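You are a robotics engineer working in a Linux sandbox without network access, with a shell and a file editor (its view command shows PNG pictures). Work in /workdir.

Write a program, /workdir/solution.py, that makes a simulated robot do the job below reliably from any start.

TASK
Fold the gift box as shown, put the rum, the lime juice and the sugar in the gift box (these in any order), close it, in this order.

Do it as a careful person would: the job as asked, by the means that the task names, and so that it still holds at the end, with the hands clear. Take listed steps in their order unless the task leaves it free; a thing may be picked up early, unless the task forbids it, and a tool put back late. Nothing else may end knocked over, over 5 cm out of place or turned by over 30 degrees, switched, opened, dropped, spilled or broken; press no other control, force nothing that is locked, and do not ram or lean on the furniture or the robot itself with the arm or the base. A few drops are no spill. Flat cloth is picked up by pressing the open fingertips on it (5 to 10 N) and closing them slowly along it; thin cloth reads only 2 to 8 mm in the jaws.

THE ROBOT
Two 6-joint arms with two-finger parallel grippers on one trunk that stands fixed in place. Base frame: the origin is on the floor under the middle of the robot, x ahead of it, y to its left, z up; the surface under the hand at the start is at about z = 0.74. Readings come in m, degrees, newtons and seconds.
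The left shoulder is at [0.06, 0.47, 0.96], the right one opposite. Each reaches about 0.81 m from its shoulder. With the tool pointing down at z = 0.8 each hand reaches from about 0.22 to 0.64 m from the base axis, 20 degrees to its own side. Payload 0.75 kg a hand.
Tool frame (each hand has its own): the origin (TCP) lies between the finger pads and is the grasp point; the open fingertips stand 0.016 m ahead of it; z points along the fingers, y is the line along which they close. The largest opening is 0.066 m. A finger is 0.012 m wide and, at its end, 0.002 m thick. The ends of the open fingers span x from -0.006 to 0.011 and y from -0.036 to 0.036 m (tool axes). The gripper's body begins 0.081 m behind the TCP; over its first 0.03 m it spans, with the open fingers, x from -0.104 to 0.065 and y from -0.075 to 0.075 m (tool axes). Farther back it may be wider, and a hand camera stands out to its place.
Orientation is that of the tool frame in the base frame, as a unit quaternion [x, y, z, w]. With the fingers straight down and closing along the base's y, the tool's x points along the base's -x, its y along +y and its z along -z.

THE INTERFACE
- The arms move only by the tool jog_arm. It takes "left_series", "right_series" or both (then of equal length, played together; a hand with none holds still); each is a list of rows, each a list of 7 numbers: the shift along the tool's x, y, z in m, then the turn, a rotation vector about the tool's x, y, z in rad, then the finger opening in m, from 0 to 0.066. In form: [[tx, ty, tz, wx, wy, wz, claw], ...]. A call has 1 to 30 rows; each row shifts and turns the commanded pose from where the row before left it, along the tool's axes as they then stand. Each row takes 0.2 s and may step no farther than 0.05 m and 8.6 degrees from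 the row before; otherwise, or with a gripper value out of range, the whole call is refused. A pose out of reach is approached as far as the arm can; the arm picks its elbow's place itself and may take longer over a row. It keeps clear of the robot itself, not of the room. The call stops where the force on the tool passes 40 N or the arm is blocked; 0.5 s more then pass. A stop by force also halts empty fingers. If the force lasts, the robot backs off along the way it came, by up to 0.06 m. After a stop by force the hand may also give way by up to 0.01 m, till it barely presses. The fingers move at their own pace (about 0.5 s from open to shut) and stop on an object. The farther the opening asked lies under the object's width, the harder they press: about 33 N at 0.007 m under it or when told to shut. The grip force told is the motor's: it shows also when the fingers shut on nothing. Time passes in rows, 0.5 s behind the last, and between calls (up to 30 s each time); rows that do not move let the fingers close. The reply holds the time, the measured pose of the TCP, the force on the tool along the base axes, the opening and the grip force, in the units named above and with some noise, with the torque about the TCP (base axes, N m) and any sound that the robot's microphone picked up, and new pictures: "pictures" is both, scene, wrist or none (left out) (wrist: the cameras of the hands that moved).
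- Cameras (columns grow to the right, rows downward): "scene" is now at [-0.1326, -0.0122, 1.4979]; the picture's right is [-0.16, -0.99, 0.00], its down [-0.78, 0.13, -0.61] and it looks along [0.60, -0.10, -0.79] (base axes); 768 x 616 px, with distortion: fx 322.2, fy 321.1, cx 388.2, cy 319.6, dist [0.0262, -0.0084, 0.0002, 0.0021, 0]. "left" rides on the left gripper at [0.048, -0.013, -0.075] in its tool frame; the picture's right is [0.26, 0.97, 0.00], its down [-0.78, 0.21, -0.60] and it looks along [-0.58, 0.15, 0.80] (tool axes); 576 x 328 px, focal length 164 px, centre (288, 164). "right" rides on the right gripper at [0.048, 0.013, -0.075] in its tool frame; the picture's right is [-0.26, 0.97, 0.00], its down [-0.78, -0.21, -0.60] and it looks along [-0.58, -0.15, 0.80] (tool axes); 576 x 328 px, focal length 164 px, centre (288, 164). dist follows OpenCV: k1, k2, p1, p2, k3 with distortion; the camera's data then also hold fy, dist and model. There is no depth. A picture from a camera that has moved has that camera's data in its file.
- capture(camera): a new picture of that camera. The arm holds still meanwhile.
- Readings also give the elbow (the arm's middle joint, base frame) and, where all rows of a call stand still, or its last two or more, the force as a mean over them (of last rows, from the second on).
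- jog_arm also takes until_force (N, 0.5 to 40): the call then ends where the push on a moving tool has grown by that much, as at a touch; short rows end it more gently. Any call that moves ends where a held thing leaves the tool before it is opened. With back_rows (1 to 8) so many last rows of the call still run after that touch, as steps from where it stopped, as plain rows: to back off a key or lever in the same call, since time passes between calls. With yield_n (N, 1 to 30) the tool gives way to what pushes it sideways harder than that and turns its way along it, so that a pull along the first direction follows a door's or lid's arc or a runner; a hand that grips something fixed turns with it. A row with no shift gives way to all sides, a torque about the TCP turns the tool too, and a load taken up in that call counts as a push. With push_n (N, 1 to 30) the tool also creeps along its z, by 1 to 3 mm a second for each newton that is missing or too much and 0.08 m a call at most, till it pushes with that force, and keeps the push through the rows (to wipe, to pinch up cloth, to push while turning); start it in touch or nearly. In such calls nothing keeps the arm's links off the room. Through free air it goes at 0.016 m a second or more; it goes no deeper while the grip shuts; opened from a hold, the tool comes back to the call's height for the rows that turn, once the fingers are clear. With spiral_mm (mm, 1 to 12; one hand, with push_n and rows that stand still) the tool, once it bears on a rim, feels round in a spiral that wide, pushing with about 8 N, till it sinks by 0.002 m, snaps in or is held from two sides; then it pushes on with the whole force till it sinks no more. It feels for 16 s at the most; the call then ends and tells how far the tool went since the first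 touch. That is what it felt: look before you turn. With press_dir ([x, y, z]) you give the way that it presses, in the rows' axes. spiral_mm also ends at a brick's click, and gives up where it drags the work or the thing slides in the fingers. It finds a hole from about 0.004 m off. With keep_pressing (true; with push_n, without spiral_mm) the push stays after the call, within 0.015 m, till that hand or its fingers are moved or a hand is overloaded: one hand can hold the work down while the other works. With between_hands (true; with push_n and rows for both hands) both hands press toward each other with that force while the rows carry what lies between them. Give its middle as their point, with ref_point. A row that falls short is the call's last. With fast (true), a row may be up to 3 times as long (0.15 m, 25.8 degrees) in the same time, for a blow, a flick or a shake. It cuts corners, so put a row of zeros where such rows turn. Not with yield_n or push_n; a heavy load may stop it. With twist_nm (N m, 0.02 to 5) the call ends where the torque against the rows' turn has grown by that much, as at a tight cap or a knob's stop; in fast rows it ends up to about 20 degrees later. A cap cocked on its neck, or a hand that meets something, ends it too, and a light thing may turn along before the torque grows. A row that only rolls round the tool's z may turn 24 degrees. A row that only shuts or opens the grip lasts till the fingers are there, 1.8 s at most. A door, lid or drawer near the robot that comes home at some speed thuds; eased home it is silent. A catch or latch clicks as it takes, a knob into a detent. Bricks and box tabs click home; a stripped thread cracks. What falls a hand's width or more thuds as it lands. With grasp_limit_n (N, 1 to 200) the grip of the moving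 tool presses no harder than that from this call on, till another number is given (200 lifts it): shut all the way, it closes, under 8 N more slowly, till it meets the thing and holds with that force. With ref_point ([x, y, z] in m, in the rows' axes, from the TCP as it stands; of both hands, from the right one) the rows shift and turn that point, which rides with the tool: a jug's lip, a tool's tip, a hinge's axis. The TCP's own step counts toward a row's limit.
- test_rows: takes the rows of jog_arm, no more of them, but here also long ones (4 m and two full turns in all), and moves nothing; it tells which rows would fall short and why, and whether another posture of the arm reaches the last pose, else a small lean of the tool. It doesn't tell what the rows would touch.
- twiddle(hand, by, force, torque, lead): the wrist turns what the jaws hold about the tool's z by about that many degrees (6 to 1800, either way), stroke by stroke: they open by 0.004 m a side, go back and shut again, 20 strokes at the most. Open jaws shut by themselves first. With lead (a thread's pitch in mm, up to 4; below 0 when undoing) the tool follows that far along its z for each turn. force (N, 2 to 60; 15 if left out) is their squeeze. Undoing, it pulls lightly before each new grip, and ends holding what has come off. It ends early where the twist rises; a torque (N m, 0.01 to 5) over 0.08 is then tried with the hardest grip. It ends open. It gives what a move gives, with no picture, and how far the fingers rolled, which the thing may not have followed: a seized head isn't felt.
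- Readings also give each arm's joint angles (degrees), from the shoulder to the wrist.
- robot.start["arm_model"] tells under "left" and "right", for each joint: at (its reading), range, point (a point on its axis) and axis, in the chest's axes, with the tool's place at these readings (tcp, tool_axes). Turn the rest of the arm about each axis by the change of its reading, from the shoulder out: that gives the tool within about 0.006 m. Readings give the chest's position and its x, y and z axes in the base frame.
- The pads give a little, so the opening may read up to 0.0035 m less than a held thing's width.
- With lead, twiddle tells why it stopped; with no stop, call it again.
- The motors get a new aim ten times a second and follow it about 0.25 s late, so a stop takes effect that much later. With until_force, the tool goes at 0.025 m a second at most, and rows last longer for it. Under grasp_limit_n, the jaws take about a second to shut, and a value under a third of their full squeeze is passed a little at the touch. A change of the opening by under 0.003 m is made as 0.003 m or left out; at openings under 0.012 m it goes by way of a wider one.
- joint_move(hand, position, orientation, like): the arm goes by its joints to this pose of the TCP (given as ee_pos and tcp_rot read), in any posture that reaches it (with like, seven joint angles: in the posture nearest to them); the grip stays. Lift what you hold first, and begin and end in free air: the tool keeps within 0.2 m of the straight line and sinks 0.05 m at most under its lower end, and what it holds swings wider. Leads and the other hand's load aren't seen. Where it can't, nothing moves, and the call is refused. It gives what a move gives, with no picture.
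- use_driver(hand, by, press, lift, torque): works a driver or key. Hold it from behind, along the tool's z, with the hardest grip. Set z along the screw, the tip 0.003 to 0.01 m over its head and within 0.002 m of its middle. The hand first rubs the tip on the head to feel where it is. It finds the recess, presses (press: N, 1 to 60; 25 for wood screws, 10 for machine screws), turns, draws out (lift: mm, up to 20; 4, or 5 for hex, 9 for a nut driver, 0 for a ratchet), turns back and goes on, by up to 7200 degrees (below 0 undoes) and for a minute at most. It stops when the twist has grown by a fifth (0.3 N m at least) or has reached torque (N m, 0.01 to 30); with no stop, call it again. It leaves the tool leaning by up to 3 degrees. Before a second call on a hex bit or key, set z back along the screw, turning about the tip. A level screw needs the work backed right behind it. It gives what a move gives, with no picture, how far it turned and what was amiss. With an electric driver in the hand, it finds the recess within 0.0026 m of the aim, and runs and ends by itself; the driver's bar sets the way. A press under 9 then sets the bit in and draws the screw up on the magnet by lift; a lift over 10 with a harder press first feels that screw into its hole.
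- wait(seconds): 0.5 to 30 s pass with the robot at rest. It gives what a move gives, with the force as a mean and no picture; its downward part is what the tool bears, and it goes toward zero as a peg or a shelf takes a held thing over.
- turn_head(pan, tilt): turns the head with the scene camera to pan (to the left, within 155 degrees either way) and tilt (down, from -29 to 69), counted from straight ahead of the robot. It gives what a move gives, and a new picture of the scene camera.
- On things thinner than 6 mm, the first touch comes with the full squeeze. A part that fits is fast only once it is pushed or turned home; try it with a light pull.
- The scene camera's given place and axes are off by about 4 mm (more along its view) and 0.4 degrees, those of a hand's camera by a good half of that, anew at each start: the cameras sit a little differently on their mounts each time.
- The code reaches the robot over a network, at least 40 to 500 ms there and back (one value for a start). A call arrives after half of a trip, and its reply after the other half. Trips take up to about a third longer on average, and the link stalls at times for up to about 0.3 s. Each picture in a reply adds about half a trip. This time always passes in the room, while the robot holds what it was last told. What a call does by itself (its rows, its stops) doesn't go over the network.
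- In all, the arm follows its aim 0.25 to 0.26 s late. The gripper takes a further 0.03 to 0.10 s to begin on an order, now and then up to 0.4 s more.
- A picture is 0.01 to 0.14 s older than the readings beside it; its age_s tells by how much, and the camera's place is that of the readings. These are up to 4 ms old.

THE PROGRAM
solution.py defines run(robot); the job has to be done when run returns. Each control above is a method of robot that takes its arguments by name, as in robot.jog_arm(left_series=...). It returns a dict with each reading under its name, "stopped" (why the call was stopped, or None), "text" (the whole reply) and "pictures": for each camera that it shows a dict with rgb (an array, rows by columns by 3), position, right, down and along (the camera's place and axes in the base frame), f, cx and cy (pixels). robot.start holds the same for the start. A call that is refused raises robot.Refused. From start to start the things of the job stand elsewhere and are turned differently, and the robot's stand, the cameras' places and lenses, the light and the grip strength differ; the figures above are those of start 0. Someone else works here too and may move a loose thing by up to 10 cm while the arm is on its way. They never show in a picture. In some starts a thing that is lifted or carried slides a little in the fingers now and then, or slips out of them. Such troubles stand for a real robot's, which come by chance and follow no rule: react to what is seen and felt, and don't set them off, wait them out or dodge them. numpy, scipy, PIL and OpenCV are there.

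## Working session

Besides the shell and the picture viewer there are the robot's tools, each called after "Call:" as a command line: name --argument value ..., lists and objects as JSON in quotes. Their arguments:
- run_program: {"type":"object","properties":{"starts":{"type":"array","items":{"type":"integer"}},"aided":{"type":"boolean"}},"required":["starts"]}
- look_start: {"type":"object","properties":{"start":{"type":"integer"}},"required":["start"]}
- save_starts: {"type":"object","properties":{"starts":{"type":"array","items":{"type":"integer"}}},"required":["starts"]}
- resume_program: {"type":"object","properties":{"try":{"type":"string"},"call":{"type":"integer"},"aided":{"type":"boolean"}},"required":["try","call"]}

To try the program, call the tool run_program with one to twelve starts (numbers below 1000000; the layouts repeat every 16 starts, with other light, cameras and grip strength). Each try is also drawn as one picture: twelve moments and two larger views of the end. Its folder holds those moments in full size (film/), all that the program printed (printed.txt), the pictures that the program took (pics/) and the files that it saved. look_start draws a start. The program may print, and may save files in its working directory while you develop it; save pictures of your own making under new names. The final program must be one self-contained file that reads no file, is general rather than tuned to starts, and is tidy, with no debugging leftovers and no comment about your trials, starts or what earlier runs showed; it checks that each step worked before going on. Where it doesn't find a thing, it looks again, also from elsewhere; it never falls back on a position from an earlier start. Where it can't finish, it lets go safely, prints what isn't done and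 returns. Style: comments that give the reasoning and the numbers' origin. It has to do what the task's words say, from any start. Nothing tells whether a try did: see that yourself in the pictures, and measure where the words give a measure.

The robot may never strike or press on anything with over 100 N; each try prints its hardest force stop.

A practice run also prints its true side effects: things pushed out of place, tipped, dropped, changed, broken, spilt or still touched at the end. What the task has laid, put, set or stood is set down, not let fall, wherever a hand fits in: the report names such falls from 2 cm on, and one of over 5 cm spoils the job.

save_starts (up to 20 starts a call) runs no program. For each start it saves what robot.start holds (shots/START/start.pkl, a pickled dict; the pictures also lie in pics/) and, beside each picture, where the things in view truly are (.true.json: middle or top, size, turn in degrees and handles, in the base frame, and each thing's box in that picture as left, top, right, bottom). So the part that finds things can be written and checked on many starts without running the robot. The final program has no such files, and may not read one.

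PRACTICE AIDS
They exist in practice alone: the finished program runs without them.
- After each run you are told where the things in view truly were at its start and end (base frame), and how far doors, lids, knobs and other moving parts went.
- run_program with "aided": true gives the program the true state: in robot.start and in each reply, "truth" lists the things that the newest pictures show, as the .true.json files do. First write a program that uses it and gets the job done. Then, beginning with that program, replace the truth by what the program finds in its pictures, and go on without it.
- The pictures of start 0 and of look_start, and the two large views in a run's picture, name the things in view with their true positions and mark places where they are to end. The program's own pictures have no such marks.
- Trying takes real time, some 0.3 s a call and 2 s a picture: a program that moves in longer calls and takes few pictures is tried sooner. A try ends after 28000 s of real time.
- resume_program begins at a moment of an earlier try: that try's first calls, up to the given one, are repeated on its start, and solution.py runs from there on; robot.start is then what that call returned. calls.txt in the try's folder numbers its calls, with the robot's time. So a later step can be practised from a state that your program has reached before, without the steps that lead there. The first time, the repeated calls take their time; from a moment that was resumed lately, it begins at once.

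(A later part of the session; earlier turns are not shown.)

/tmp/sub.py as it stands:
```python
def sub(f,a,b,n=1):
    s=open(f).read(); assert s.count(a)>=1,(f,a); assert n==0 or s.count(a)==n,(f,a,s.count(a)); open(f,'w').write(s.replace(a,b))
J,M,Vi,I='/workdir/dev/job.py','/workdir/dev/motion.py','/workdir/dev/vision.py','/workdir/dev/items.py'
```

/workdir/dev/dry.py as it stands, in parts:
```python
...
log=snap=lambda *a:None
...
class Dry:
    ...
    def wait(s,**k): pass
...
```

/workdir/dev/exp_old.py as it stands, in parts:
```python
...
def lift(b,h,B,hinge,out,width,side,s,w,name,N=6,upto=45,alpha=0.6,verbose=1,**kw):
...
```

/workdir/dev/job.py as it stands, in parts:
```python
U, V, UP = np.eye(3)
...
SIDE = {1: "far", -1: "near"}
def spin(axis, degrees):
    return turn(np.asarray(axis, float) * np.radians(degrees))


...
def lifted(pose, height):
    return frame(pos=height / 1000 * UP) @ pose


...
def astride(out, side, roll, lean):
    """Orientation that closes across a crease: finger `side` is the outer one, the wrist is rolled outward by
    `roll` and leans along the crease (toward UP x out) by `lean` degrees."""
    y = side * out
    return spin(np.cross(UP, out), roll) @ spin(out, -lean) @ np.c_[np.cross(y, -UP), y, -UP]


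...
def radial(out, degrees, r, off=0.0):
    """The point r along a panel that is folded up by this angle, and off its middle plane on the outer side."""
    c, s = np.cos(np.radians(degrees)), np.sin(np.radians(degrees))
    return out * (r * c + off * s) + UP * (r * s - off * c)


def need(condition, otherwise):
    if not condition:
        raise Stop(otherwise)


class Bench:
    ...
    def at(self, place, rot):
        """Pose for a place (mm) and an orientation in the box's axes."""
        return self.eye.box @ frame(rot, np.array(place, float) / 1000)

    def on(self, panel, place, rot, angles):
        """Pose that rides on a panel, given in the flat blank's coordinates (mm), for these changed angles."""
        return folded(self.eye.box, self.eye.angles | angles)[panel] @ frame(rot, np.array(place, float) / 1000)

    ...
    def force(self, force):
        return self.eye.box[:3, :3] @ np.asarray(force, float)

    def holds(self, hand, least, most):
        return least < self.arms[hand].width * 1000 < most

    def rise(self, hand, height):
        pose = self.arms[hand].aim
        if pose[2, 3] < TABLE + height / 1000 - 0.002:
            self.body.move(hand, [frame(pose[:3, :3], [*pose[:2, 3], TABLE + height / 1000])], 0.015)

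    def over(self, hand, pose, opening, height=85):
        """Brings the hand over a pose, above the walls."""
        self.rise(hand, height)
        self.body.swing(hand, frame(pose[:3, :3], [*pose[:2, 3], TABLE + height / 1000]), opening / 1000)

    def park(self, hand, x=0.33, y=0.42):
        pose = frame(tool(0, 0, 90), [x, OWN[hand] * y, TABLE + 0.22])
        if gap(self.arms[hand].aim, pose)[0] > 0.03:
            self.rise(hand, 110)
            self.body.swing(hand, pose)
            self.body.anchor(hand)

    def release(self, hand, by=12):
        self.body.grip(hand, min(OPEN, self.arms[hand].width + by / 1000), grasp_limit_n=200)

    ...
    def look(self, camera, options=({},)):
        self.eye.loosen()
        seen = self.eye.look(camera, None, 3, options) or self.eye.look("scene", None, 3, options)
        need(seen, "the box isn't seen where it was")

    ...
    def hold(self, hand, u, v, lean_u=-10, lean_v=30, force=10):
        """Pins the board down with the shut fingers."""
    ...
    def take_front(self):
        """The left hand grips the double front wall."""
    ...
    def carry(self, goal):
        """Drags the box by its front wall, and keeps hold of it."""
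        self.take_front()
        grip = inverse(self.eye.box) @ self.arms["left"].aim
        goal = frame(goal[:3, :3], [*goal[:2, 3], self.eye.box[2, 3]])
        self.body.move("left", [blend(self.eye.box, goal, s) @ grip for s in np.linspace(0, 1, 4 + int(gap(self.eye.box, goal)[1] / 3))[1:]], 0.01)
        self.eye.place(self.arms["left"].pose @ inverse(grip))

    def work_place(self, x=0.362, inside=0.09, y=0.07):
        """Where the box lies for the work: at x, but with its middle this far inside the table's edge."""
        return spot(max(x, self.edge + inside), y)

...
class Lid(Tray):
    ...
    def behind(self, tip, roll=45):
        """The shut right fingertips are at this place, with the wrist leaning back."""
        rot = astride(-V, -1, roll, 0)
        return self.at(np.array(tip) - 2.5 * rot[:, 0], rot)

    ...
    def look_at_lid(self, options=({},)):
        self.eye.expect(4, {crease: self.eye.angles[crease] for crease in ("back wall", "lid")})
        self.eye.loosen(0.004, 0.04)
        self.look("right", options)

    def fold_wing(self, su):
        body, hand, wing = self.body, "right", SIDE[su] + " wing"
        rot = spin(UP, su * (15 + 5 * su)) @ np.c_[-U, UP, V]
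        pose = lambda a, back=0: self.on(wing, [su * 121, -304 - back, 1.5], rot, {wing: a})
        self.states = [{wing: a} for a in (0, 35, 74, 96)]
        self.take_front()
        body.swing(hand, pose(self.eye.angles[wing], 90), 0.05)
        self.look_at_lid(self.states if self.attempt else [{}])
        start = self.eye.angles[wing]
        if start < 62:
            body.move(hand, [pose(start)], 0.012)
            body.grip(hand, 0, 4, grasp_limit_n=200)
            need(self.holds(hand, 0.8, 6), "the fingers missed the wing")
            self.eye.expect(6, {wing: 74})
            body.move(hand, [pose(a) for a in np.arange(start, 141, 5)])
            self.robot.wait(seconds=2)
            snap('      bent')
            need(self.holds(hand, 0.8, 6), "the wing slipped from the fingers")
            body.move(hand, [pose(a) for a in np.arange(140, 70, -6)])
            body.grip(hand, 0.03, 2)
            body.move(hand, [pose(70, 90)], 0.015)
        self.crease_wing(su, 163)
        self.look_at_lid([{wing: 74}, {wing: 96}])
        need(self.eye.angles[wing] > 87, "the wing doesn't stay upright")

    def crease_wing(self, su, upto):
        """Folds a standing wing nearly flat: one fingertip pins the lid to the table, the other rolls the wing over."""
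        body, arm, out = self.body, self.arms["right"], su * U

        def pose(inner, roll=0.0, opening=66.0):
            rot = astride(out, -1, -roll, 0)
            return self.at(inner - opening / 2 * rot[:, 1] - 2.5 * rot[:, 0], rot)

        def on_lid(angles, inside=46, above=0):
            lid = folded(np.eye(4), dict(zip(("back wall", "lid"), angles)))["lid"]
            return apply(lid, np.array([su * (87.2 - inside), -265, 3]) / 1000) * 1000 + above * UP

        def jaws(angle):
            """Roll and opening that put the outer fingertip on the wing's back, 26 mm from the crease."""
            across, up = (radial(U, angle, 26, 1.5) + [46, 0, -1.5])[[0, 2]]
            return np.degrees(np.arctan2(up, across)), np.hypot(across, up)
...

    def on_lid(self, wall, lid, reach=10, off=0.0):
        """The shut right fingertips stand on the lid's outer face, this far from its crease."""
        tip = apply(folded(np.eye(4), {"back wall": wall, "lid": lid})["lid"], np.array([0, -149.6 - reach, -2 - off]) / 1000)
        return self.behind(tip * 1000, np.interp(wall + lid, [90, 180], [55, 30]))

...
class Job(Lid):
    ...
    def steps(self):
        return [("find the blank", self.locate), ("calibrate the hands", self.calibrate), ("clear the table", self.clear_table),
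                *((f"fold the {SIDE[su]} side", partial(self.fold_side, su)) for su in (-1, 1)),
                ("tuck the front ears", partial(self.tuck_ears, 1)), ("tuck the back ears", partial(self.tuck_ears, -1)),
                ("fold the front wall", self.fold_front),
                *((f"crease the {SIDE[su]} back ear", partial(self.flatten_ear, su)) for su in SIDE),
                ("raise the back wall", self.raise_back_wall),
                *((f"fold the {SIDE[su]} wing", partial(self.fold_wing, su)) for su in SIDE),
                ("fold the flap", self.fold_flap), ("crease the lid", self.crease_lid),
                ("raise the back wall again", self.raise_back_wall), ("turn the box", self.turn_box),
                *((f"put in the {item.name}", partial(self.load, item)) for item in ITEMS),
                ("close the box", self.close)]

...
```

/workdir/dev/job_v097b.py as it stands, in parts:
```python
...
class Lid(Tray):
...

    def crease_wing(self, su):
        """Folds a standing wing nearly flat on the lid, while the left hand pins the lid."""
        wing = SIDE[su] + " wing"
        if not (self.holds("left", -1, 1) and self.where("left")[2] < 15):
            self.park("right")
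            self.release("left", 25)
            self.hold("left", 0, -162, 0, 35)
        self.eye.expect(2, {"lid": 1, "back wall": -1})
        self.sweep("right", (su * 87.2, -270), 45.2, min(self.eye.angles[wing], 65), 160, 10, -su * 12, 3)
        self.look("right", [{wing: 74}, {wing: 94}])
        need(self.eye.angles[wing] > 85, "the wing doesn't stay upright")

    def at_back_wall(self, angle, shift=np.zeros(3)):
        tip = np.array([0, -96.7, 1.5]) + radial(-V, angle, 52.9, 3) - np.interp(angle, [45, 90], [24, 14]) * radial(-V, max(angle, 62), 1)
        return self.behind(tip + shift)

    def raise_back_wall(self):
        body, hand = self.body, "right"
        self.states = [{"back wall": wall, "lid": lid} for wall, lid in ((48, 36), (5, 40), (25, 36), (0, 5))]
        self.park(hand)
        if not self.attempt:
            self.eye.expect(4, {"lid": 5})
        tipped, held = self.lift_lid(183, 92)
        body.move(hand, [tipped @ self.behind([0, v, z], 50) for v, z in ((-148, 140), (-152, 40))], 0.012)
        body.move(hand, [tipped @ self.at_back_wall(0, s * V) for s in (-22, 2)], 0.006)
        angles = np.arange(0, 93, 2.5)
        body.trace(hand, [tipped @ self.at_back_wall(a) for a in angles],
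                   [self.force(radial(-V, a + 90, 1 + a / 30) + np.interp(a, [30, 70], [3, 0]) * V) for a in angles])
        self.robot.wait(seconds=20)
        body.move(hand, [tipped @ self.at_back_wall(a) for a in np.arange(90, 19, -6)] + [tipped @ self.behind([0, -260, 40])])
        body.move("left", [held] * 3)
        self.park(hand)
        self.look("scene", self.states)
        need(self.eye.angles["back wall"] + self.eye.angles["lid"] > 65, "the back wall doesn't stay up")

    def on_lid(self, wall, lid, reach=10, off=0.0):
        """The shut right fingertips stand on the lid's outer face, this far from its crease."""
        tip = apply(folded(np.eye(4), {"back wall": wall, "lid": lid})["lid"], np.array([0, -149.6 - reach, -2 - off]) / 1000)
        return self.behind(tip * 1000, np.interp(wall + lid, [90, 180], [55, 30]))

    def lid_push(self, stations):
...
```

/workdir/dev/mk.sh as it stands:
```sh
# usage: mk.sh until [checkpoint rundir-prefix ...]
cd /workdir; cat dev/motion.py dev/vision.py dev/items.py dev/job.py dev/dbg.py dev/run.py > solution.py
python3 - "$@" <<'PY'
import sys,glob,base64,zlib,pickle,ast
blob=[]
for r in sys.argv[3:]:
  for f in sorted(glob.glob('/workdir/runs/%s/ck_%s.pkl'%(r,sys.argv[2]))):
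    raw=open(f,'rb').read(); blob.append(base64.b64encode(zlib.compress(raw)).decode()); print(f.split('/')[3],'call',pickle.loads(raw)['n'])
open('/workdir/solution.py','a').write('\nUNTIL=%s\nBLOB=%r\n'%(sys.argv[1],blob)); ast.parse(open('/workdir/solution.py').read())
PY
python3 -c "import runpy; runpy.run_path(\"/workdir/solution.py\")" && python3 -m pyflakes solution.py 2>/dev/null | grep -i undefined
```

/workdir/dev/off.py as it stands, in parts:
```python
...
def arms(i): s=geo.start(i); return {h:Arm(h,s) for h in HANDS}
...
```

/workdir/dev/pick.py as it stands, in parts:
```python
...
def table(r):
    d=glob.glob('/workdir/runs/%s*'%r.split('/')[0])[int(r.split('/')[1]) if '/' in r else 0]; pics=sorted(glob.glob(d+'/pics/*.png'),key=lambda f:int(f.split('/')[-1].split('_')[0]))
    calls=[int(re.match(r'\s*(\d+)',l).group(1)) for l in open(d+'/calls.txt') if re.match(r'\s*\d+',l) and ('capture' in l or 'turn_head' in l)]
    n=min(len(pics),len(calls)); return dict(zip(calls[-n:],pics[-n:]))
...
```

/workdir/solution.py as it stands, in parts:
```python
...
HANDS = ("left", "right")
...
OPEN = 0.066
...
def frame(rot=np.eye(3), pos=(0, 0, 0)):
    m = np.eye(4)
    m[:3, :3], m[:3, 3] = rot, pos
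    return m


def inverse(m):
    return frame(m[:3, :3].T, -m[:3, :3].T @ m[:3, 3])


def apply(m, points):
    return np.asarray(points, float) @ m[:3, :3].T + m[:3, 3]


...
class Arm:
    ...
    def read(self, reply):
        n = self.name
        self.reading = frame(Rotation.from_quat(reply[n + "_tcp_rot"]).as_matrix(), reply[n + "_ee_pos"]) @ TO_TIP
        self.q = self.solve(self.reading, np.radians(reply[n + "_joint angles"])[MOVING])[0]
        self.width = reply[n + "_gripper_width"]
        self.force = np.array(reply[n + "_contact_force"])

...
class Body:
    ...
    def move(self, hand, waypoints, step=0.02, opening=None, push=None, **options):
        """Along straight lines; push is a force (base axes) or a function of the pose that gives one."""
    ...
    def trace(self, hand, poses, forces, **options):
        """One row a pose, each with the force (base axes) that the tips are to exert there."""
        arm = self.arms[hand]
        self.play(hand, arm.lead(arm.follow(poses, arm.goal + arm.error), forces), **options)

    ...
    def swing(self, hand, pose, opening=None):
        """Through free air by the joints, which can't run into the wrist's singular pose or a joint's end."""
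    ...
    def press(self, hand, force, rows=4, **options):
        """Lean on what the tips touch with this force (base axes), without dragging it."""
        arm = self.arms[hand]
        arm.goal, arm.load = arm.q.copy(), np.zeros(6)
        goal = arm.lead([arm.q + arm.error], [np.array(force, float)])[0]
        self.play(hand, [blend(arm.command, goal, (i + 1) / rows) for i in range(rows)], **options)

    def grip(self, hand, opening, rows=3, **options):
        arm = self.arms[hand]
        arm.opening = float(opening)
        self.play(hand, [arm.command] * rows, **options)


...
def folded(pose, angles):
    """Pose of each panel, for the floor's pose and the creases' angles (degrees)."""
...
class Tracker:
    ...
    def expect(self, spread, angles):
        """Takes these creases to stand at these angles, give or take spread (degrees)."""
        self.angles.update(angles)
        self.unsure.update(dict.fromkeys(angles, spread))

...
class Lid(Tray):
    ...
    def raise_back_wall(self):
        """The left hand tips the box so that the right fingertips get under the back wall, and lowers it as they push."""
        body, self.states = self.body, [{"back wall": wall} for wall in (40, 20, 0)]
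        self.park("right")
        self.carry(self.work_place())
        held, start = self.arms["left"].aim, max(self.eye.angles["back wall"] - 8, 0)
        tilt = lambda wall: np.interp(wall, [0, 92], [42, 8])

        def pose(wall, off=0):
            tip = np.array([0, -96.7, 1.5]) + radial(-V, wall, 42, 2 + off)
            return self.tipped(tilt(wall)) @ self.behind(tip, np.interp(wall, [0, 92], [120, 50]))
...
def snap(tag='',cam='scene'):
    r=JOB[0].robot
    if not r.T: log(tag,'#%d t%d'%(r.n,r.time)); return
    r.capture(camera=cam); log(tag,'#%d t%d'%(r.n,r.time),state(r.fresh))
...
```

```bash
cd /workdir; cat > /tmp/e.py <<'EOF'
s=open('/workdir/dev/job.py').read()
a=s.index('    def fold_wing(self, su):'); b=s.index('    def on_lid(self, wall, lid, reach=10')
new='''    def fold_wing(self, su):
        body, hand, wing = self.body, "right", SIDE[su] + " wing"
        rot = spin(UP, su * (15 + 5 * su)) @ np.c_[-U, UP, V]
        pose = lambda a, back=0: self.on(wing, [su * 121, -304 - back, 1.5], rot, {wing: a})
        self.states = [{wing: a} for a in (0, 35, 74)]
        self.take_front()
        body.swing(hand, pose(self.eye.angles[wing], 90), 0.05)
        self.look_at_lid(self.states if self.attempt else [{}])
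        start = self.eye.angles[wing]
        body.move(hand, [pose(start)], 0.012)
        body.grip(hand, 0, 4, grasp_limit_n=200)
        need(self.holds(hand, 0.8, 6), "the fingers missed the wing")
        self.eye.expect(6, {wing: 74})
        body.move(hand, [pose(a) for a in np.arange(start, 141, 5)])
        self.robot.wait(seconds=2)
        need(self.holds(hand, 0.8, 6), "the wing slipped from the fingers")
        body.move(hand, [pose(a) for a in np.arange(140, 70, -6)])
        body.grip(hand, 0.03, 2)
        body.move(hand, [pose(70, 90)], 0.015)

    def fold_flap(self):
        body, hand = self.body, "right"
        creases = "back wall", "lid", "flap"
        pose = lambda angles, back=0: self.on("flap", [0, -358 - back, 1.5], np.c_[-U, UP, V], dict(zip(creases, angles)))
        now = lambda: np.array([self.eye.angles[crease] for crease in creases])
        self.take_front()
        body.swing(hand, pose(now(), 55), 0.05)
        self.look_at_lid()
        body.move(hand, [pose(now())], 0.012)
        body.grip(hand, 0, 4, grasp_limit_n=200)
        need(self.holds(hand, 0.8, 6), "the fingers missed the flap")
        stations = [now(), (25, 0, 50), (2, 0, 110), (2, 0, 85)]
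        for a, b in zip(stations, stations[1:]):
            body.move(hand, [pose(step) for step in np.linspace(a, b, int(np.abs(np.subtract(a, b)).max() / 3) + 2)[1:]])
            snap('      station')
        need(self.holds(hand, 0.8, 6), "the flap slipped from the fingers")
        # The outer finger stays on the flap while the inner one lifts away.
        rot = astride(-V, -1, 3, 0)
        swept = lambda angle, opening: self.at(np.array([0, -332.6, 1.5]) + radial(-V, angle, 33, 1.5) + opening / 2 * rot[:, 1], rot)
        body.move(hand, [swept(88, 3)], 0.004)
        body.move(hand, [swept(92, 66)], 0.011, opening=OPEN)
        angles = np.arange(92, 143, 3)
        body.trace(hand, [swept(a, 66) for a in angles], [self.force(radial(-V, a + 90, 1.2 + a / 40)) for a in angles])
        self.robot.wait(seconds=1)
        snap('      swept')
        body.move(hand, [swept(a, 66) for a in np.arange(140, 79, -8)])
        self.rise(hand, 120)
        self.eye.expect(4, {"lid": 0, "back wall": 1, "flap": 82})

    def crease_wing(self, su, upto=163):
        """Folds a standing wing nearly flat: one fingertip pins the lid to the table, the other rolls the wing over."""
        body, arm, out, wing = self.body, self.arms["right"], su * U, SIDE[su] + " wing"

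        def pose(inner, roll=0.0, opening=66.0):
            rot = astride(out, -1, -roll, 0)
            return self.at(np.array(inner) - opening / 2 * rot[:, 1] - 2.5 * rot[:, 0], rot)

        def jaws(angle):
            """Roll and opening that put the outer fingertip on the wing's back, 26 mm from the crease."""
            across, up = (radial(U, angle, 26, 1.5) + [46, 0, -1.5])[[0, 2]]
            return np.degrees(np.arctan2(up, across)), np.hypot(across, up)

        over_lid = lambda inside, z: pose([su * (87.2 - inside), -262, z])
        self.states = [{wing: 74}, {wing: 96}]
        self.take_front()
        self.rise("right", 100)
        body.swing("right", over_lid(34, 100), OPEN)
        self.look_at_lid(self.states if self.attempt else [{}])
        body.move("right", [over_lid(34, 70), over_lid(36, 35), over_lid(46, 14)], 0.01, grasp_limit_n=200)
        body.move("right", [over_lid(46, 3)], 0.003, push=-4 * UP)
        body.press("right", -10 * UP)
        pivot = apply(inverse(self.eye.box) @ arm.pose, [0.0025, arm.width / 2, 0]) * 1000
        way = [(0, 66), (18, 60), *map(jaws, (100, 120, 140, upto))]
        for roll, opening in way[1:]:
            body.move("right", [pose(pivot, roll, opening)], 0.002, opening=opening / 1000, gradually=True, push=-10 * UP)
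        snap('      rolled', "right"); log('        ', apply(inverse(self.eye.box) @ arm.pose, [[0.0025, arm.width / 2, 0], [0.0025, -arm.width / 2, 0]]).ravel() * 1000, arm.force)
        self.robot.wait(seconds=3)
        for roll, opening in way[-3::-1]:
            body.move("right", [pose(pivot, roll, opening)], 0.004, opening=opening / 1000, gradually=True, push=-6 * UP)
        body.move("right", [over_lid(44, 14), over_lid(34, 100)], 0.012)
        self.look_at_lid(self.states)
        need(self.eye.angles[wing] > 87, "the wing doesn't stay upright")

    def under_lid(self, length, angle):
        return self.behind(np.array([0, -149.6, 1.5]) + radial(-V, angle, length, 3) - 25 * radial(-V, max(angle, 65), 1), 42)

    def crease_lid(self):
        """Tips the box and lifts the lid's end with the right fingers."""
        body, hand = self.body, "right"
        self.states = [{"back wall": wall, "lid": lid} for wall, lid in ((0, 0), (30, 0), (15, 20), (0, 36))]
        self.park("right")
        self.carry(self.work_place())
        held, start = self.arms["left"].aim, self.eye.angles["lid"] - 3
        first = lambda: frame(pos=self.force(-0.03 * V)) @ self.tipped(8) @ self.under_lid(183, start)
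        body.swing(hand, lifted(first(), 70), 0)
        self.look(hand)
        tipped = self.tipped(8)
        body.move("left", [tipped @ held], 0.02)
        body.move(hand, [first(), tipped @ self.under_lid(183, start)], 0.01)
        for a0, a1 in ((start, 20), (20, 45), (45, 70), (70, 93)):
            body.move(hand, [tipped @ self.under_lid(183, a) for a in np.arange(a0, a1, 2.5)])
            snap('      lift %d' % a1)
        self.robot.wait(seconds=10)
        body.move("right", [tipped @ self.under_lid(183, a) for a in np.arange(90, 15, -5)])
        body.move("right", [frame(pos=self.force([0, -0.05, 0.02])) @ self.arms["right"].aim])
        body.move("left", [held] * 3)
        self.park("right")
        self.look("scene", self.states)

'''
s=s[:a]+new+s[b:]
s=s.replace('''("fold the flap", self.fold_flap), ("crease the lid", self.crease_lid),''','''("fold the flap", self.fold_flap),
                *((f"crease the {SIDE[su]} wing", partial(self.crease_wing, su)) for su in SIDE),
                ("crease the lid", self.crease_lid),''')
open('/workdir/dev/job.py','w').write(s)
EOF
python3 /tmp/e.py; python3 dev/dry.py 9 2>&1 | grep -E 'start|wing|flap|lid  |again|Error|line' | cut -c1-230; sh dev/mk.sh 17 11 '100_start48'; echo "TRIES=1" >> solution.py
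```

```text
start 9
fold the far wing          hands 291 table 82 plate 121 -card -560 straight 78 J5 35 limit 13[fold_wing:554] lid 11 
fold the near wing         hands 322 table 86 plate 10 -card -389 straight 105 J5 40 limit 15[fold_wing:550] lid 19 
fold the flap              hands 221 table 95 plate 82 -card -405 straight 102 J5 39 limit 30 lid 1[fold_flap:581] 
crease the far wing        hands 170 table 55 plate 105 -card -453 straight 84 J5 25 limit 30 
crease the near wing       hands 176 table 55 plate 31 -card -404 straight 85 J5 35 limit 29 
crease the lid             hands 218 table 64 plate 100 -card -421 straight 95 J5 36 limit 37 
raise the back wall again  hands 142 table 36 plate 105 -card -432 straight 100 J5 28 limit 35 
100_start48 call 437
```

Call:
resume_program --try "100_start48" --call 437 --aided true

```text
start 48: the program ran to its end; ended at 1159 s after 120 calls; force stops 0; side effects: kit box front is still touched; kit box inner is still touched; picture: runs/104_start48/film.png
truly, at the start (base frame, m): gift box middle [0.375, -0.069, 0.741], turned -167.0 degrees; rum middle [0.313, 0.324, 0.751], turned 140.0 degrees; gift box inside top [0.375, -0.071, 0.743], turned -167.0 degrees; lime juice middle [0.274, -0.44, 0.75], turned -178.0 degrees; sugar middle [0.512, -0.509, 0.751], turned -35.0 degrees; gift box front wall middle [0.347, 0.051, 0.741], turned to -0.0 degrees (shut 90.0, open 0.0); gift box wall top middle [0.34, 0.08, 0.741], turned to -0.0 degrees (shut 90.0, open 0.0); gift box inner wall middle [0.334, 0.108, 0.741], turned to -0.0 degrees (shut 90.0, open 0.0); gift box right front ear middle [0.232, 0.023, 0.741], turned to -0.0 degrees (shut 90.0, open 0.0); gift box right side middle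 [0.259, -0.096, 0.741], turned to 0.0 degrees (shut 90.0, open 0.0); gift box left front ear middle [0.462, 0.076, 0.741], turned to -0.0 degrees (shut 90.0, open 0.0); gift box left side middle [0.49, -0.043, 0.741], turned to 0.0 degrees (shut 90.0, open 0.0); gift box right lid wing middle [0.324, -0.332, 0.741], turned to 0.0 degrees (shut 90.0, open 0.0); gift box back wall middle [0.402, -0.19, 0.741], turned to -0.0 degrees (shut 90.0, open 0.0); gift box lid middle [0.429, -0.305, 0.741], turned to 0.0 degrees (shut 90.0, open 0.0); gift box lid flap middle [0.454, -0.415, 0.741], turned to 0.0 degrees (shut 90.0, open 0.0)
truly, at the end (base frame, m): gift box middle [0.358, 0.066, 0.741], turned -180.0 degrees; rum middle [0.317, 0.442, 0.751], turned 138.0 degrees; gift box inside top [0.358, 0.065, 0.743], turned -180.0 degrees; lime juice middle [0.319, -0.516, 0.75], turned 180.0 degrees; sugar middle [0.512, -0.509, 0.751], turned -35.0 degrees; gift box inner wall middle [0.358, 0.157, 0.769], turned to 99.3 degrees (shut 90.0, open 0.0); gift box front wall middle [0.358, 0.163, 0.768], turned to 90.0 degrees (shut 90.0, open 0.0); gift box wall top middle [0.358, 0.16, 0.795], turned to 81.2 degrees (shut 90.0, open 0.0); gift box left side middle [0.45, 0.067, 0.768], turned to 89.9 degrees (shut 90.0, open 0.0); gift box right side middle [0.267, 0.066, 0.768], turned to 89.7 degrees (shut 90.0, open 0.0); gift box left back ear middle [0.421, -0.022, 0.768], turned to 99.2 degrees (shut 90.0, open 0.0); gift box right back ear middle [0.296, -0.022, 0.768], turned to 99.7 degrees (shut 90.0, open 0.0); gift box back wall middle [0.358, -0.051, 0.758], turned to 37.9 degrees (shut 90.0, open 0.0); gift box lid flap middle [0.359, -0.206, 0.904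], turned to 85.2 degrees (shut 90.0, open 0.0); gift box lid middle [0.359, -0.145, 0.83], turned to -0.5 degrees (shut 90.0, open 0.0); gift box left lid wing middle [0.443, -0.135, 0.848], turned to 96.6 degrees (shut 90.0, open 0.0)
truly, parts that move: gift box front wall turns from 90 (shut) to 0 (open) degrees: -0 at the start, -0 to 90.4 on the way, 90 at the end; gift box wall top turns from 90 (shut) to 0 (open) degrees: -0 at the start, -0 to 81.6 on the way, 81.2 at the end; gift box inner wall turns from 90 (shut) to 0 (open) degrees: -0 at the start, -0 to 99.8 on the way, 99.3 at the end; gift box right front ear turns from 90 (shut) to 0 (open) degrees: -0 at the start, -0 to -0 on the way, -0 at the end; gift box right side turns from 90 (shut) to 0 (open) degrees: 0 at the start, 0 to 89.9 on the way, 89.7 at the end; gift box left front ear turns from 90 (shut) to 0 (open) degrees: -0 at the start, -0 to -0 on the way, -0 at the end; gift box left side turns from 90 (shut) to 0 (open) degrees: 0 at the start, 0 to 90.1 on the way, 89.9 at the end; gift box right lid wing turns from 90 (shut) to 0 (open) degrees: 0 at the start, 0 to 157.8 on the way, 92.1 at the end
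```

```bash
cd /workdir; cut -c1-190 runs/104_start48/log.txt | grep -v width
```

```text
== 11 fold the far wing
      look #439 right 300 334 1.0 True err [2.2 1.5] -0.2 | FW90 WT81 IW99 fBE99 nBE100 fS90 nS90 BW37 box(357 68 741 y0 t0) rum(317 442 751 y138 t0) lime(319 -516 750 y-180 t0) sugar(512 -5
   end #447 t920 fW74 LID-3 box(358 67 741 y0 t0)
== 12 fold the near wing
      look #449 right 368 424 1.1 True err [2.6 4.8] 0.0 |  | est/true 
   end #457 t945 FL-6 nW75 box(358 66 742 y0 t0)
== 13 fold the flap
      look #459 right 227 261 0.6 True err [2.  6.1] -0.3 |  | est/true FL 0/-6
      station #463 t958 FL48 LID-1 BW27 box(358 66 741 y0 t0)
      station #465 t963 FL112 BW3 box(358 67 741 y0 t0)
      station #467 t966 FL87 box(358 69 741 y0 t0)
      swept #472 t975 FL153 BW1 box(359 69 741 y0 t0)
   end #475 t979 FL86 BW8
== 14 crease the far wing
      look #477 right 160 175 1.2 True err [2.4 2.9] -0.5 |  | est/true 
      rolled #486 t999 fW165 BW0 box(357 67 741 y-1 t0)
         [  34.5 -265.9    4.3   55.4 -265.6   11.5] [-4.9 -4.5 15.8]
      look #493 right 151 165 0.5 True err [2.8 4.9] -0.3 | fW97 | est/true 
   end #494 t1011 
== 15 crease the near wing
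      look #497 right 59 66 1.5 True err [5.4 2.8] -0.6 |  | est/true 
      rolled #506 t1035 nW158
         [ -45.1 -265.4    4.   -66.7 -265.4   11.6] [6.7 5.1 8.6]
      look #513 right 49 56 0.7 True err [5.6 1.7] -1.1 | nW92 box(357 68 741 y0 t0) | est/true FL 80/85
   end #514 t1047 
== 16 crease the lid
      look #520 right 143 147 1.4 True err [ 1.4 -1.1] 0.1 | box(355 69 742 y0 t0) | est/true FL 80/85
      lift 20 #524 t1067 BW45 box(356 71 755 y0 t8)
      lift 45 #526 t1070 LID3 BW57 box(356 72 754 y0 t7)
      lift 70 #528 t1073 LID5 BW52 box(356 72 755 y0 t8)
      lift 93 #530 t1076 LID7 BW68
      look #537 scene 364 394 1.8 True err [2.1 1.8] -0.5 | LID-1 BW11 box(357 69 741 y1 t0) | est/true 
   end #538 t1097 
== 17 raise the back wall again
      look #541 right 258 314 0.6 True err [1.4 2.2] 0.1 | box(359 68 741 y0 t0) | est/true 
      tipped #543 t1108 box(359 94 804 y0 t41)
      in #545 t1112 
      touch #547 t1114 
      up #549 t1121 fBE101 BW91 box(363 70 757 y1 t9)
         [ 5.3 -1.7  1.2] [ -8.2 -19.4   5.8] [-8.7 17.7  5.5]
      look #556 scene 392 421 0.8 True err [1.8 1.8] -0.1 | fBE99 BW38 box(358 66 741 y0 t0) | est/true 
   end #557 t1157 
```

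```bash
cd /workdir; cat > /tmp/e.py <<'EOF'
s=open('/workdir/dev/job.py').read()
a=s.index('    def under_lid(self, length, angle):'); b=s.index('    def on_lid(self, wall, lid, reach=10')
new='''    def crease_lid(self):
        """The left hand tips the box to let the right fingers under the lid's end, then pins the back wall while they lift."""
        body, self.states = self.body, [{"back wall": wall, "lid": lid} for wall, lid in ((0, 40), (0, 15), (0, 0), (20, 0))]
        under = lambda a: self.behind(np.array([0, -149.6, 1.5]) + radial(-V, a, 183, 3) - 25 * radial(-V, max(a, 65), 1), 42)
        self.park("right")
        self.carry(self.work_place())
        held, start = self.arms["left"].aim, self.eye.angles["lid"] - 3
        first = lambda: frame(pos=self.force(-0.03 * V)) @ self.tipped(8) @ under(start)
        body.swing("right", lifted(first(), 70), 0)
        self.look("right")
        body.move("left", [self.tipped(8) @ held], 0.02)
        body.move("right", [first(), self.tipped(8) @ under(start), under(start + 20)], 0.01)
        body.move("left", [held] * 3)
        snap('      under')
        self.release("left", 25)
        self.hold("left", 0, -122, 0, 36, 20)
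        snap('      pinned')
        for a0, a1 in ((start + 20, 45), (45, 70), (70, 96)):
            body.move("right", [under(a) for a in np.arange(a0, a1, 2.5)])
            snap('      lift %d' % a1)
        self.robot.wait(seconds=10)
        body.move("right", [under(a) for a in np.arange(90, 20, -5)])
        body.move("right", [frame(pos=self.force([0, -0.05, 0.02])) @ self.arms["right"].aim])
        for hand in HANDS:
            self.park(hand)
        self.look("scene", self.states)
        need(self.eye.angles["lid"] > 22, "the lid doesn't stay up")

'''
s=s[:a]+new+s[b:]
open('/workdir/dev/job.py','w').write(s)
EOF
python3 /tmp/e.py; python3 dev/dry.py 9 2>&1 | grep -E 'start|lid  |again|Error|line' | cut -c1-230; sh dev/mk.sh 22 16 '104_start48'; echo "TRIES=1" >> solution.py
```

```text
start 9
crease the lid             hands 114 table 37 plate 100 -card -435 straight 79 J5 29 limit 20[hold:161/crease_lid:639] 
raise the back wall again  hands 142 table 36 plate 105 -card -432 straight 99 J5 28 limit 35 
104_start48 call 514
```

Call:
resume_program --try "104_start48" --call 514 --aided true

```text
start 48: the program ran to its end; ended at 1486 s after 210 calls; force stops 0; side effects: none; picture: runs/105_start48/film.png
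truly, at the start (base frame, m): gift box middle [0.375, -0.069, 0.741], turned -167.0 degrees; rum middle [0.313, 0.324, 0.751], turned 140.0 degrees; gift box inside top [0.375, -0.071, 0.743], turned -167.0 degrees; lime juice middle [0.274, -0.44, 0.75], turned -178.0 degrees; sugar middle [0.512, -0.509, 0.751], turned -35.0 degrees; gift box front wall middle [0.347, 0.051, 0.741], turned to -0.0 degrees (shut 90.0, open 0.0); gift box wall top middle [0.34, 0.08, 0.741], turned to -0.0 degrees (shut 90.0, open 0.0); gift box inner wall middle [0.334, 0.108, 0.741], turned to -0.0 degrees (shut 90.0, open 0.0); gift box right front ear middle [0.232, 0.023, 0.741], turned to -0.0 degrees (shut 90.0, open 0.0); gift box right side middle [0.259, -0.096, 0.741], turned to 0.0 degrees (shut 90.0, open 0.0); gift box left front ear middle [0.462, 0.076, 0.741], turned to -0.0 degrees (shut 90.0, open 0.0); gift box left side middle [0.49, -0.043, 0.741], turned to 0.0 degrees (shut 90.0, open 0.0); gift box right lid wing middle [0.324, -0.332, 0.741], turned to 0.0 degrees (shut 90.0, open 0.0); gift box back wall middle [0.402, -0.19, 0.741], turned to -0.0 degrees (shut 90.0, open 0.0); gift box lid middle [0.429, -0.305, 0.741], turned to 0.0 degrees (shut 90.0, open 0.0); gift box lid flap middle [0.454, -0.415, 0.741], turned to 0.0 degrees (shut 90.0, open 0.0)
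truly, at the end (base frame, m): gift box inside top [0.361, 0.069, 0.743], turned -179.0 degrees; gift box wall top middle [0.36, 0.164, 0.795], turned to 79.4 degrees (shut 90.0, open 0.0); gift box front wall middle [0.36, 0.167, 0.768], turned to 89.6 degrees (shut 90.0, open 0.0); gift box inner wall middle [0.36, 0.16, 0.77], turned to 99.6 degrees (shut 90.0, open 0.0); gift box lid flap middle [0.36, 0.156, 0.769], turned to 86.6 degrees (shut 90.0, open 0.0); gift box lid middle [0.361, 0.063, 0.793], turned to 93.3 degrees (shut 90.0, open 0.0); gift box right side middle [0.27, 0.069, 0.768], turned to 91.4 degrees (shut 90.0, open 0.0); gift box left side middle [0.453, 0.072, 0.768], turned to 89.6 degrees (shut 90.0, open 0.0); gift box back wall middle [0.363, -0.027, 0.768], turned to 87.9 degrees (shut 90.0, open 0.0)
truly, parts that move: gift box front wall turns from 90 (shut) to 0 (open) degrees: -0 at the start, -0 to 90.4 on the way, 89.6 at the end; gift box wall top turns from 90 (shut) to 0 (open) degrees: -0 at the start, -0 to 81.6 on the way, 79.4 at the end; gift box inner wall turns from 90 (shut) to 0 (open) degrees: -0 at the start, -0 to 100.2 on the way, 99.6 at the end; gift box right front ear turns from 90 (shut) to 0 (open) degrees: -0 at the start, -0 to -0 on the way, -0 at the end; gift box right side turns from 90 (shut) to 0 (open) degrees: 0 at the start, 0 to 91.4 on the way, 91.4 at the end; gift box left front ear turns from 90 (shut) to 0 (open) degrees: -0 at the start, -0 to 89.6 on the way, 89.6 at the end; gift box left side turns from 90 (shut) to 0 (open) degrees: 0 at the start, 0 to 90.1 on the way, 89.6 at the end; gift box right lid wing turns from 90 (shut) to 0 (open) degrees: 0 at the start, 0 to 157.8 on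 the way, 92 at the end
```

```bash
cd /workdir; cut -c1-190 runs/105_start48/log.txt | grep -v -E 'width|item '
```

```text
== 16 crease the lid
      look #520 right 142 151 1.5 True err [ 1.3 -1.1] 0.2 | FW90 WT81 IW99 fBE99 nBE100 FL85 fS90 nS90 fW97 nW92 box(355 69 742 y0 t0) rum(317 442 751 y138 t0) lime(319 -516 750 y-180 t0) s
      under #524 t1066 BW12 box(357 70 741 y1 t0)
      pinned #531 t1079 LID14 BW2 box(357 70 744 y1 t2)
      lift 45 #533 t1082 LID43 BW0 box(357 71 742 y1 t0)
      lift 70 #535 t1085 LID67 box(356 71 742 y1 t0)
      lift 96 #537 t1088 LID94
      look #547 scene 421 434 2.0 True err [1.6 1.1] -0.7 | LID46 box(355 75 741 y1 t0) | est/true 
   end #548 t1118 
== 17 raise the back wall again
      look #550 left 42 48 0.4 True err [0.7 0.6] -0.5 |  | est/true 
      look #555 right 108 144 1.4 True err [0.5 5. ] 0.3 | box(361 70 742 y0 t0) | est/true 
      tipped #557 t1138 LID48 BW14 box(363 96 809 y0 t41)
      in #559 t1142 box(362 97 808 y1 t41)
      touch #561 t1144 
      up #563 t1151 FL93 BW91 box(365 74 756 y0 t9)
         [ 3.  -2.3  1. ] [ -6.6 -16.7   5.2] [-6.1 15.8  1.6]
      look #570 scene 325 354 2.8 True err [1.5 1.8] -0.2 | FL86 LID56 BW54 box(361 69 742 y0 t0) | est/true 
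   end #571 t1187 
== 18 turn the box
      look #578 scene 333 367 0.4 True err [ 0.3 -3.1] -0.3 | BW51 box(359 -18 741 y90 t0) | est/true 
   end #579 t1209 
== 19 put in the sugar
   after pick right sugar 66 #591 t1225 sugar(512 -508 751 y-36 t0)
      look #597 right 81 130 3.3 True err [ 0.6 -0.9] -0.2 | FL101 LID60 BW42 sugar(414 -27 795 y90 t1) | est/true FL 81/101 LID 54/60
   after set_down right sugar #605 t1257 FL86 LID57 BW40 box(360 -20 741 y90 t0) sugar(411 -26 754 y90 t0)
      look #607 right 79 87 1.1 True err [ 1.1 -0.1] -0.8 |  | est/true BW 46/40
      placed [ -5.  -54.9   3. ] [31.2 90.8  3. ]
   end #609 t1263 
== 20 put in the lime juice
   after pick right lime juice 66 #622 t1289 lime(317 -516 750 y179 t0)
      look #627 right 41 55 0.7 True err [1.4 0.2] -0.7 | lime(329 -64 790 y-103 t0) | est/true BW 46/40
   after set_down right lime juice #636 t1316 lime(335 -60 753 y-102 t0)
      look #638 right 98 112 1.7 True err [ 1.7 -0.9] -1.2 |  | est/true 
      placed [-42.   23.1   3. ] [66.4 78.4  3. ]
   end #640 t1321 
== 21 put in the rum
   after pick left rum 66 #653 t1347 rum(316 444 751 y137 t0)
      look #659 left 51 66 0.7 True err [ 1.7 -0.2] -1.0 | fFE90 rum(349 27 794 y-91 t1) | est/true 
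   after set_down left rum #668 t1377 box(359 -16 741 y89 t0) rum(344 26 754 y-91 t0) lime(333 -56 753 y-103 t0) sugar(410 -24 754 y89 t0)
      look #670 left 86 91 1.1 True err [ 1.6 -1.1] -0.2 |  | est/true 
      placed [41. 14.  3.] [67.  76.5  3. ]
   end #672 t1381 
== 22 close the box
      look #675 left 39 41 0.3 True err [ 2.3 -1.6] 0.1 |  | est/true 
      look #683 left 101 105 0.6 True err [ 1.5 -0.7] -0.5 | BW42 box(361 71 741 y1 t0) rum(403 87 754 y-179 t0) lime(320 95 753 y169 t0) sugar(355 19 754 y2 t0) | est/true 
      look #686 right 71 73 1.5 True err [ 1.4 -4. ] -0.4 | box(361 70 741 y1 t0) lime(321 95 753 y169 t0) sugar(355 18 754 y2 t0) | est/true 
      raised #689 t1430 fBE102 BW80 rum(403 86 754 y-179 t0) lime(321 94 753 y169 t0)
         [  2.9 -94.5  64. ]
      left up #691 t1434 fBE99 lime(321 95 753 y169 t0)
      (24, 156, 38, 66) #694 t1439 fBE93 nBE95 LID71 BW86
         #695 t1439 
         [  2.8  78.  110.7] [  1.  -92.3  59.1] [ 9.1 -8.4 -1.7] [-8.6 -8.5  5.7]
      (21, 146, 42, 39) #697 t1442 FL117 LID75
         #698 t1442 rum(403 87 754 y-179 t0)
         [  2.7  56.8 101. ] [  1.  -92.   58.8] [ 0.2 -0.2  5.6] [ -7.4 -10.3   5.2]
      (9.5, 146, 42, 39) #700 t1445 WT79 FL119 LID85 BW88
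         #701 t1445 
         [ 2.8 63.5 68.7] [  0.9 -90.   58. ] [2.1 1.  4.1] [ -9.2 -11.9   6.7]
      (8.5, 146, 20, 45) #703 t1448 FL94
         #704 t1448 
         [ 3.5 70.6 70.5] [  0.8 -88.8  58.2] [-8.2  7.4  1.6] [-6.7 -7.4  4.3]
      (6, 150, 6, 60) #706 t1450 BW90
         #707 t1450 
         [ 3.2 83.7 68. ] [  0.7 -87.9  57.8] [-7.7  8.2  1.2] [-8.2 -9.   4.4]
      (-0.5, 153, 0, 60) #709 t1454 FL89 LID92
         #710 t1454 
         [-0.2 89.5 51.3] [  1.3 -86.8  56.9] [ 1.5 -2.4 18.7] [ -8.3 -15.4  15.1]
      right off #714 t1460 FL86 LID94 BW88
      parked #721 t1473 
      look #723 scene 247 287 1.6 True  |  | est/true FL 81/87
   end #724 t1484 
```

```bash
cd /workdir; cat > /tmp/e.py <<'EOF'
exec(open('/tmp/sub.py').read())
sub(J,'''    def fold_wing(self, su):
        body, hand, wing''','''    def slope_lid(self):
        """A wing or the flap can only be gripped while the lid stands off the table."""
        if self.eye.angles["back wall"] + self.eye.angles["lid"] < 25:
            self.raise_back_wall()
        self.take_front()

    def fold_wing(self, su):
        body, hand, wing''',1)
sub(J,'''        self.states = [{wing: a} for a in (0, 35, 74)]
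        self.take_front()
''','''        self.slope_lid()
        self.states = [{wing: a, "back wall": wall} for a in (0, 35, 74) for wall in (36, 15, 0)]
''',1)
sub(J,'''        now = lambda: np.array([self.eye.angles[crease] for crease in creases])
        self.take_front()
        body.swing(hand, pose(now(), 55), 0.05)
        self.look_at_lid()
''','''        now = lambda: np.array([self.eye.angles[crease] for crease in creases])
        if self.eye.angles["flap"] > 68:
            return
        self.slope_lid()
        self.states = [{"flap": a, "back wall": wall} for a in (84, 45, 0) for wall in (4, 20, 36)]
        body.swing(hand, pose(now(), 55), 0.05)
        self.look_at_lid()
''',1)
sub(J,'''        self.rise(hand, 120)
        self.eye.expect(4, {"lid": 0, "back wall": 1, "flap": 82})
''','''        self.rise(hand, 120)
        self.park(hand)
        self.look("scene", self.states[:6])
        need(self.eye.angles["flap"] > 68, "the flap doesn't stay up")
''',1)
s=open(J).read()
a=s.index('    def crease_wing(self, su, upto=163):'); b=s.index('    def crease_lid(self):')
new='''    def crease_wing(self, su):
        """Folds a standing wing nearly flat: one fingertip pins the lid to the table, the other rolls the wing over."""
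        body, arm, wing = self.body, self.arms["right"], SIDE[su] + " wing"

        def pose(inner, roll=0.0, opening=66.0):
            rot = astride(su * U, -1, -roll, 0)
            return self.at(inner - opening / 2 * rot[:, 1] - 2.5 * rot[:, 0], rot)

        def over_lid(wall, inside=46, above=0):
            lid = folded(np.eye(4), {"back wall": wall})["lid"]
            return pose(apply(lid, np.array([su * (87.2 - inside), -262, 3]) / 1000) * 1000 + above * UP)

        def jaws(angle):
            """Roll and opening that put the outer fingertip on the wing's back, 26 mm from the crease."""
            across, _, up = radial(U, angle, 26, 1.5) + [87.2 - su * pivot[0], 0, -1.5]
            return np.degrees(np.arctan2(up, across)), np.hypot(across, up)

        if self.eye.angles[wing] < 55:
            self.fold_wing(su)
        self.states = [{wing: a} for a in (96, 74, 35, 0)]
        self.take_front()
        self.rise("right", 100)
        body.swing("right", over_lid(self.eye.angles["back wall"], 34, 100), OPEN)
        self.look_at_lid()
        wall = max(self.eye.angles["back wall"], 0)
        down = [over_lid(wall, 34, 70), over_lid(wall, 36, 32), *(over_lid(a, above=10) for a in np.linspace(wall, 0, 2 + int(wall / 8)))]
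        body.move("right", down, 0.01, grasp_limit_n=200)
        body.move("right", [over_lid(0)], 0.003, push=-4 * UP)
        body.press("right", -10 * UP)
        pivot = apply(inverse(self.eye.box) @ arm.pose, [0.0025, arm.width / 2, 0]) * 1000
        way = [(0, 66), (18, 60), *map(jaws, (100, 120, 140, 165))]
        for roll, opening in way[1:]:
            body.move("right", [pose(pivot, roll, opening)], 0.002, opening=opening / 1000, gradually=True, push=-10 * UP)
        snap('      rolled', "right"); log('        ', apply(inverse(self.eye.box) @ arm.pose, [[0.0025, arm.width / 2, 0], [0.0025, -arm.width / 2, 0]]).ravel() * 1000, arm.force)
        self.robot.wait(seconds=3)
        for roll, opening in way[-3::-1]:
            body.move("right", [pose(pivot, roll, opening)], 0.004, opening=opening / 1000, gradually=True, push=-6 * UP)
        body.move("right", [over_lid(0, 44, 11), over_lid(0, 34, 100)], 0.012)
        self.eye.angles["back wall"] = 0.0
        self.look_at_lid(self.states[:2])
        need(self.eye.angles[wing] > 87, "the wing doesn't stay upright")

'''
s=s[:a]+new+s[b:]
open(J,'w').write(s)
sub(J,'''        for a0, a1 in ((start + 20, 45), (45, 70), (70, 96)):
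            body.move("right", [under(a) for a in np.arange(a0, a1, 2.5)])
            snap('      lift %d' % a1)
''','''        body.move("right", [under(a) for a in np.linspace(start + 20, 80, 25)])
        snap('      lift')
''',1)
sub(J,"np.arange(90, 20, -5)","np.arange(75, 15, -5)",1)
sub(J,"((0, 40), (0, 15), (0, 0), (20, 0))","((0, 34), (0, 15), (0, 0), (20, 0))",1)
sub(J,'[{"back wall": wall} for wall in (40, 20, 0)]','[{"back wall": wall} for wall in (48, 36, 18, 0)]',1)
EOF
python3 /tmp/e.py; python3 dev/dry.py 9 2>&1 | grep -E 'start|wing|flap|lid  |again|Error|line' | cut -c1-230; sh dev/mk.sh 22; echo "TRIES=4" >> solution.py
```

```text
start 9
fold the far wing          hands 291 table 82 plate 121 -card -560 straight 78 J5 35 limit 13[fold_wing:560] lid 11 
fold the near wing         hands 322 table 86 plate 10 -card -389 straight 105 J5 40 limit 15[fold_wing:556] lid 19 
fold the flap              hands 221 table 95 plate 82 -card -405 straight 102 J5 39 limit 30 lid 1[fold_flap:590] the flap doesn't stay up
crease the far wing        hands 150 table 55 plate 105 -card -453 straight 67 J5 26 limit 30 lid 1[crease_wing:627] the wing doesn't stay upright
crease the near wing       hands 177 table 55 plate 31 -card -402 straight 85 J5 35 limit 29 the wing doesn't stay upright
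crease the lid             hands 144 table 33 plate 100 -card -436 straight 79 J5 29 limit 20[hold:161/crease_lid:658] 
raise the back wall again  hands 142 table 36 plate 105 -card -432 straight 99 J5 28 limit 35 
```

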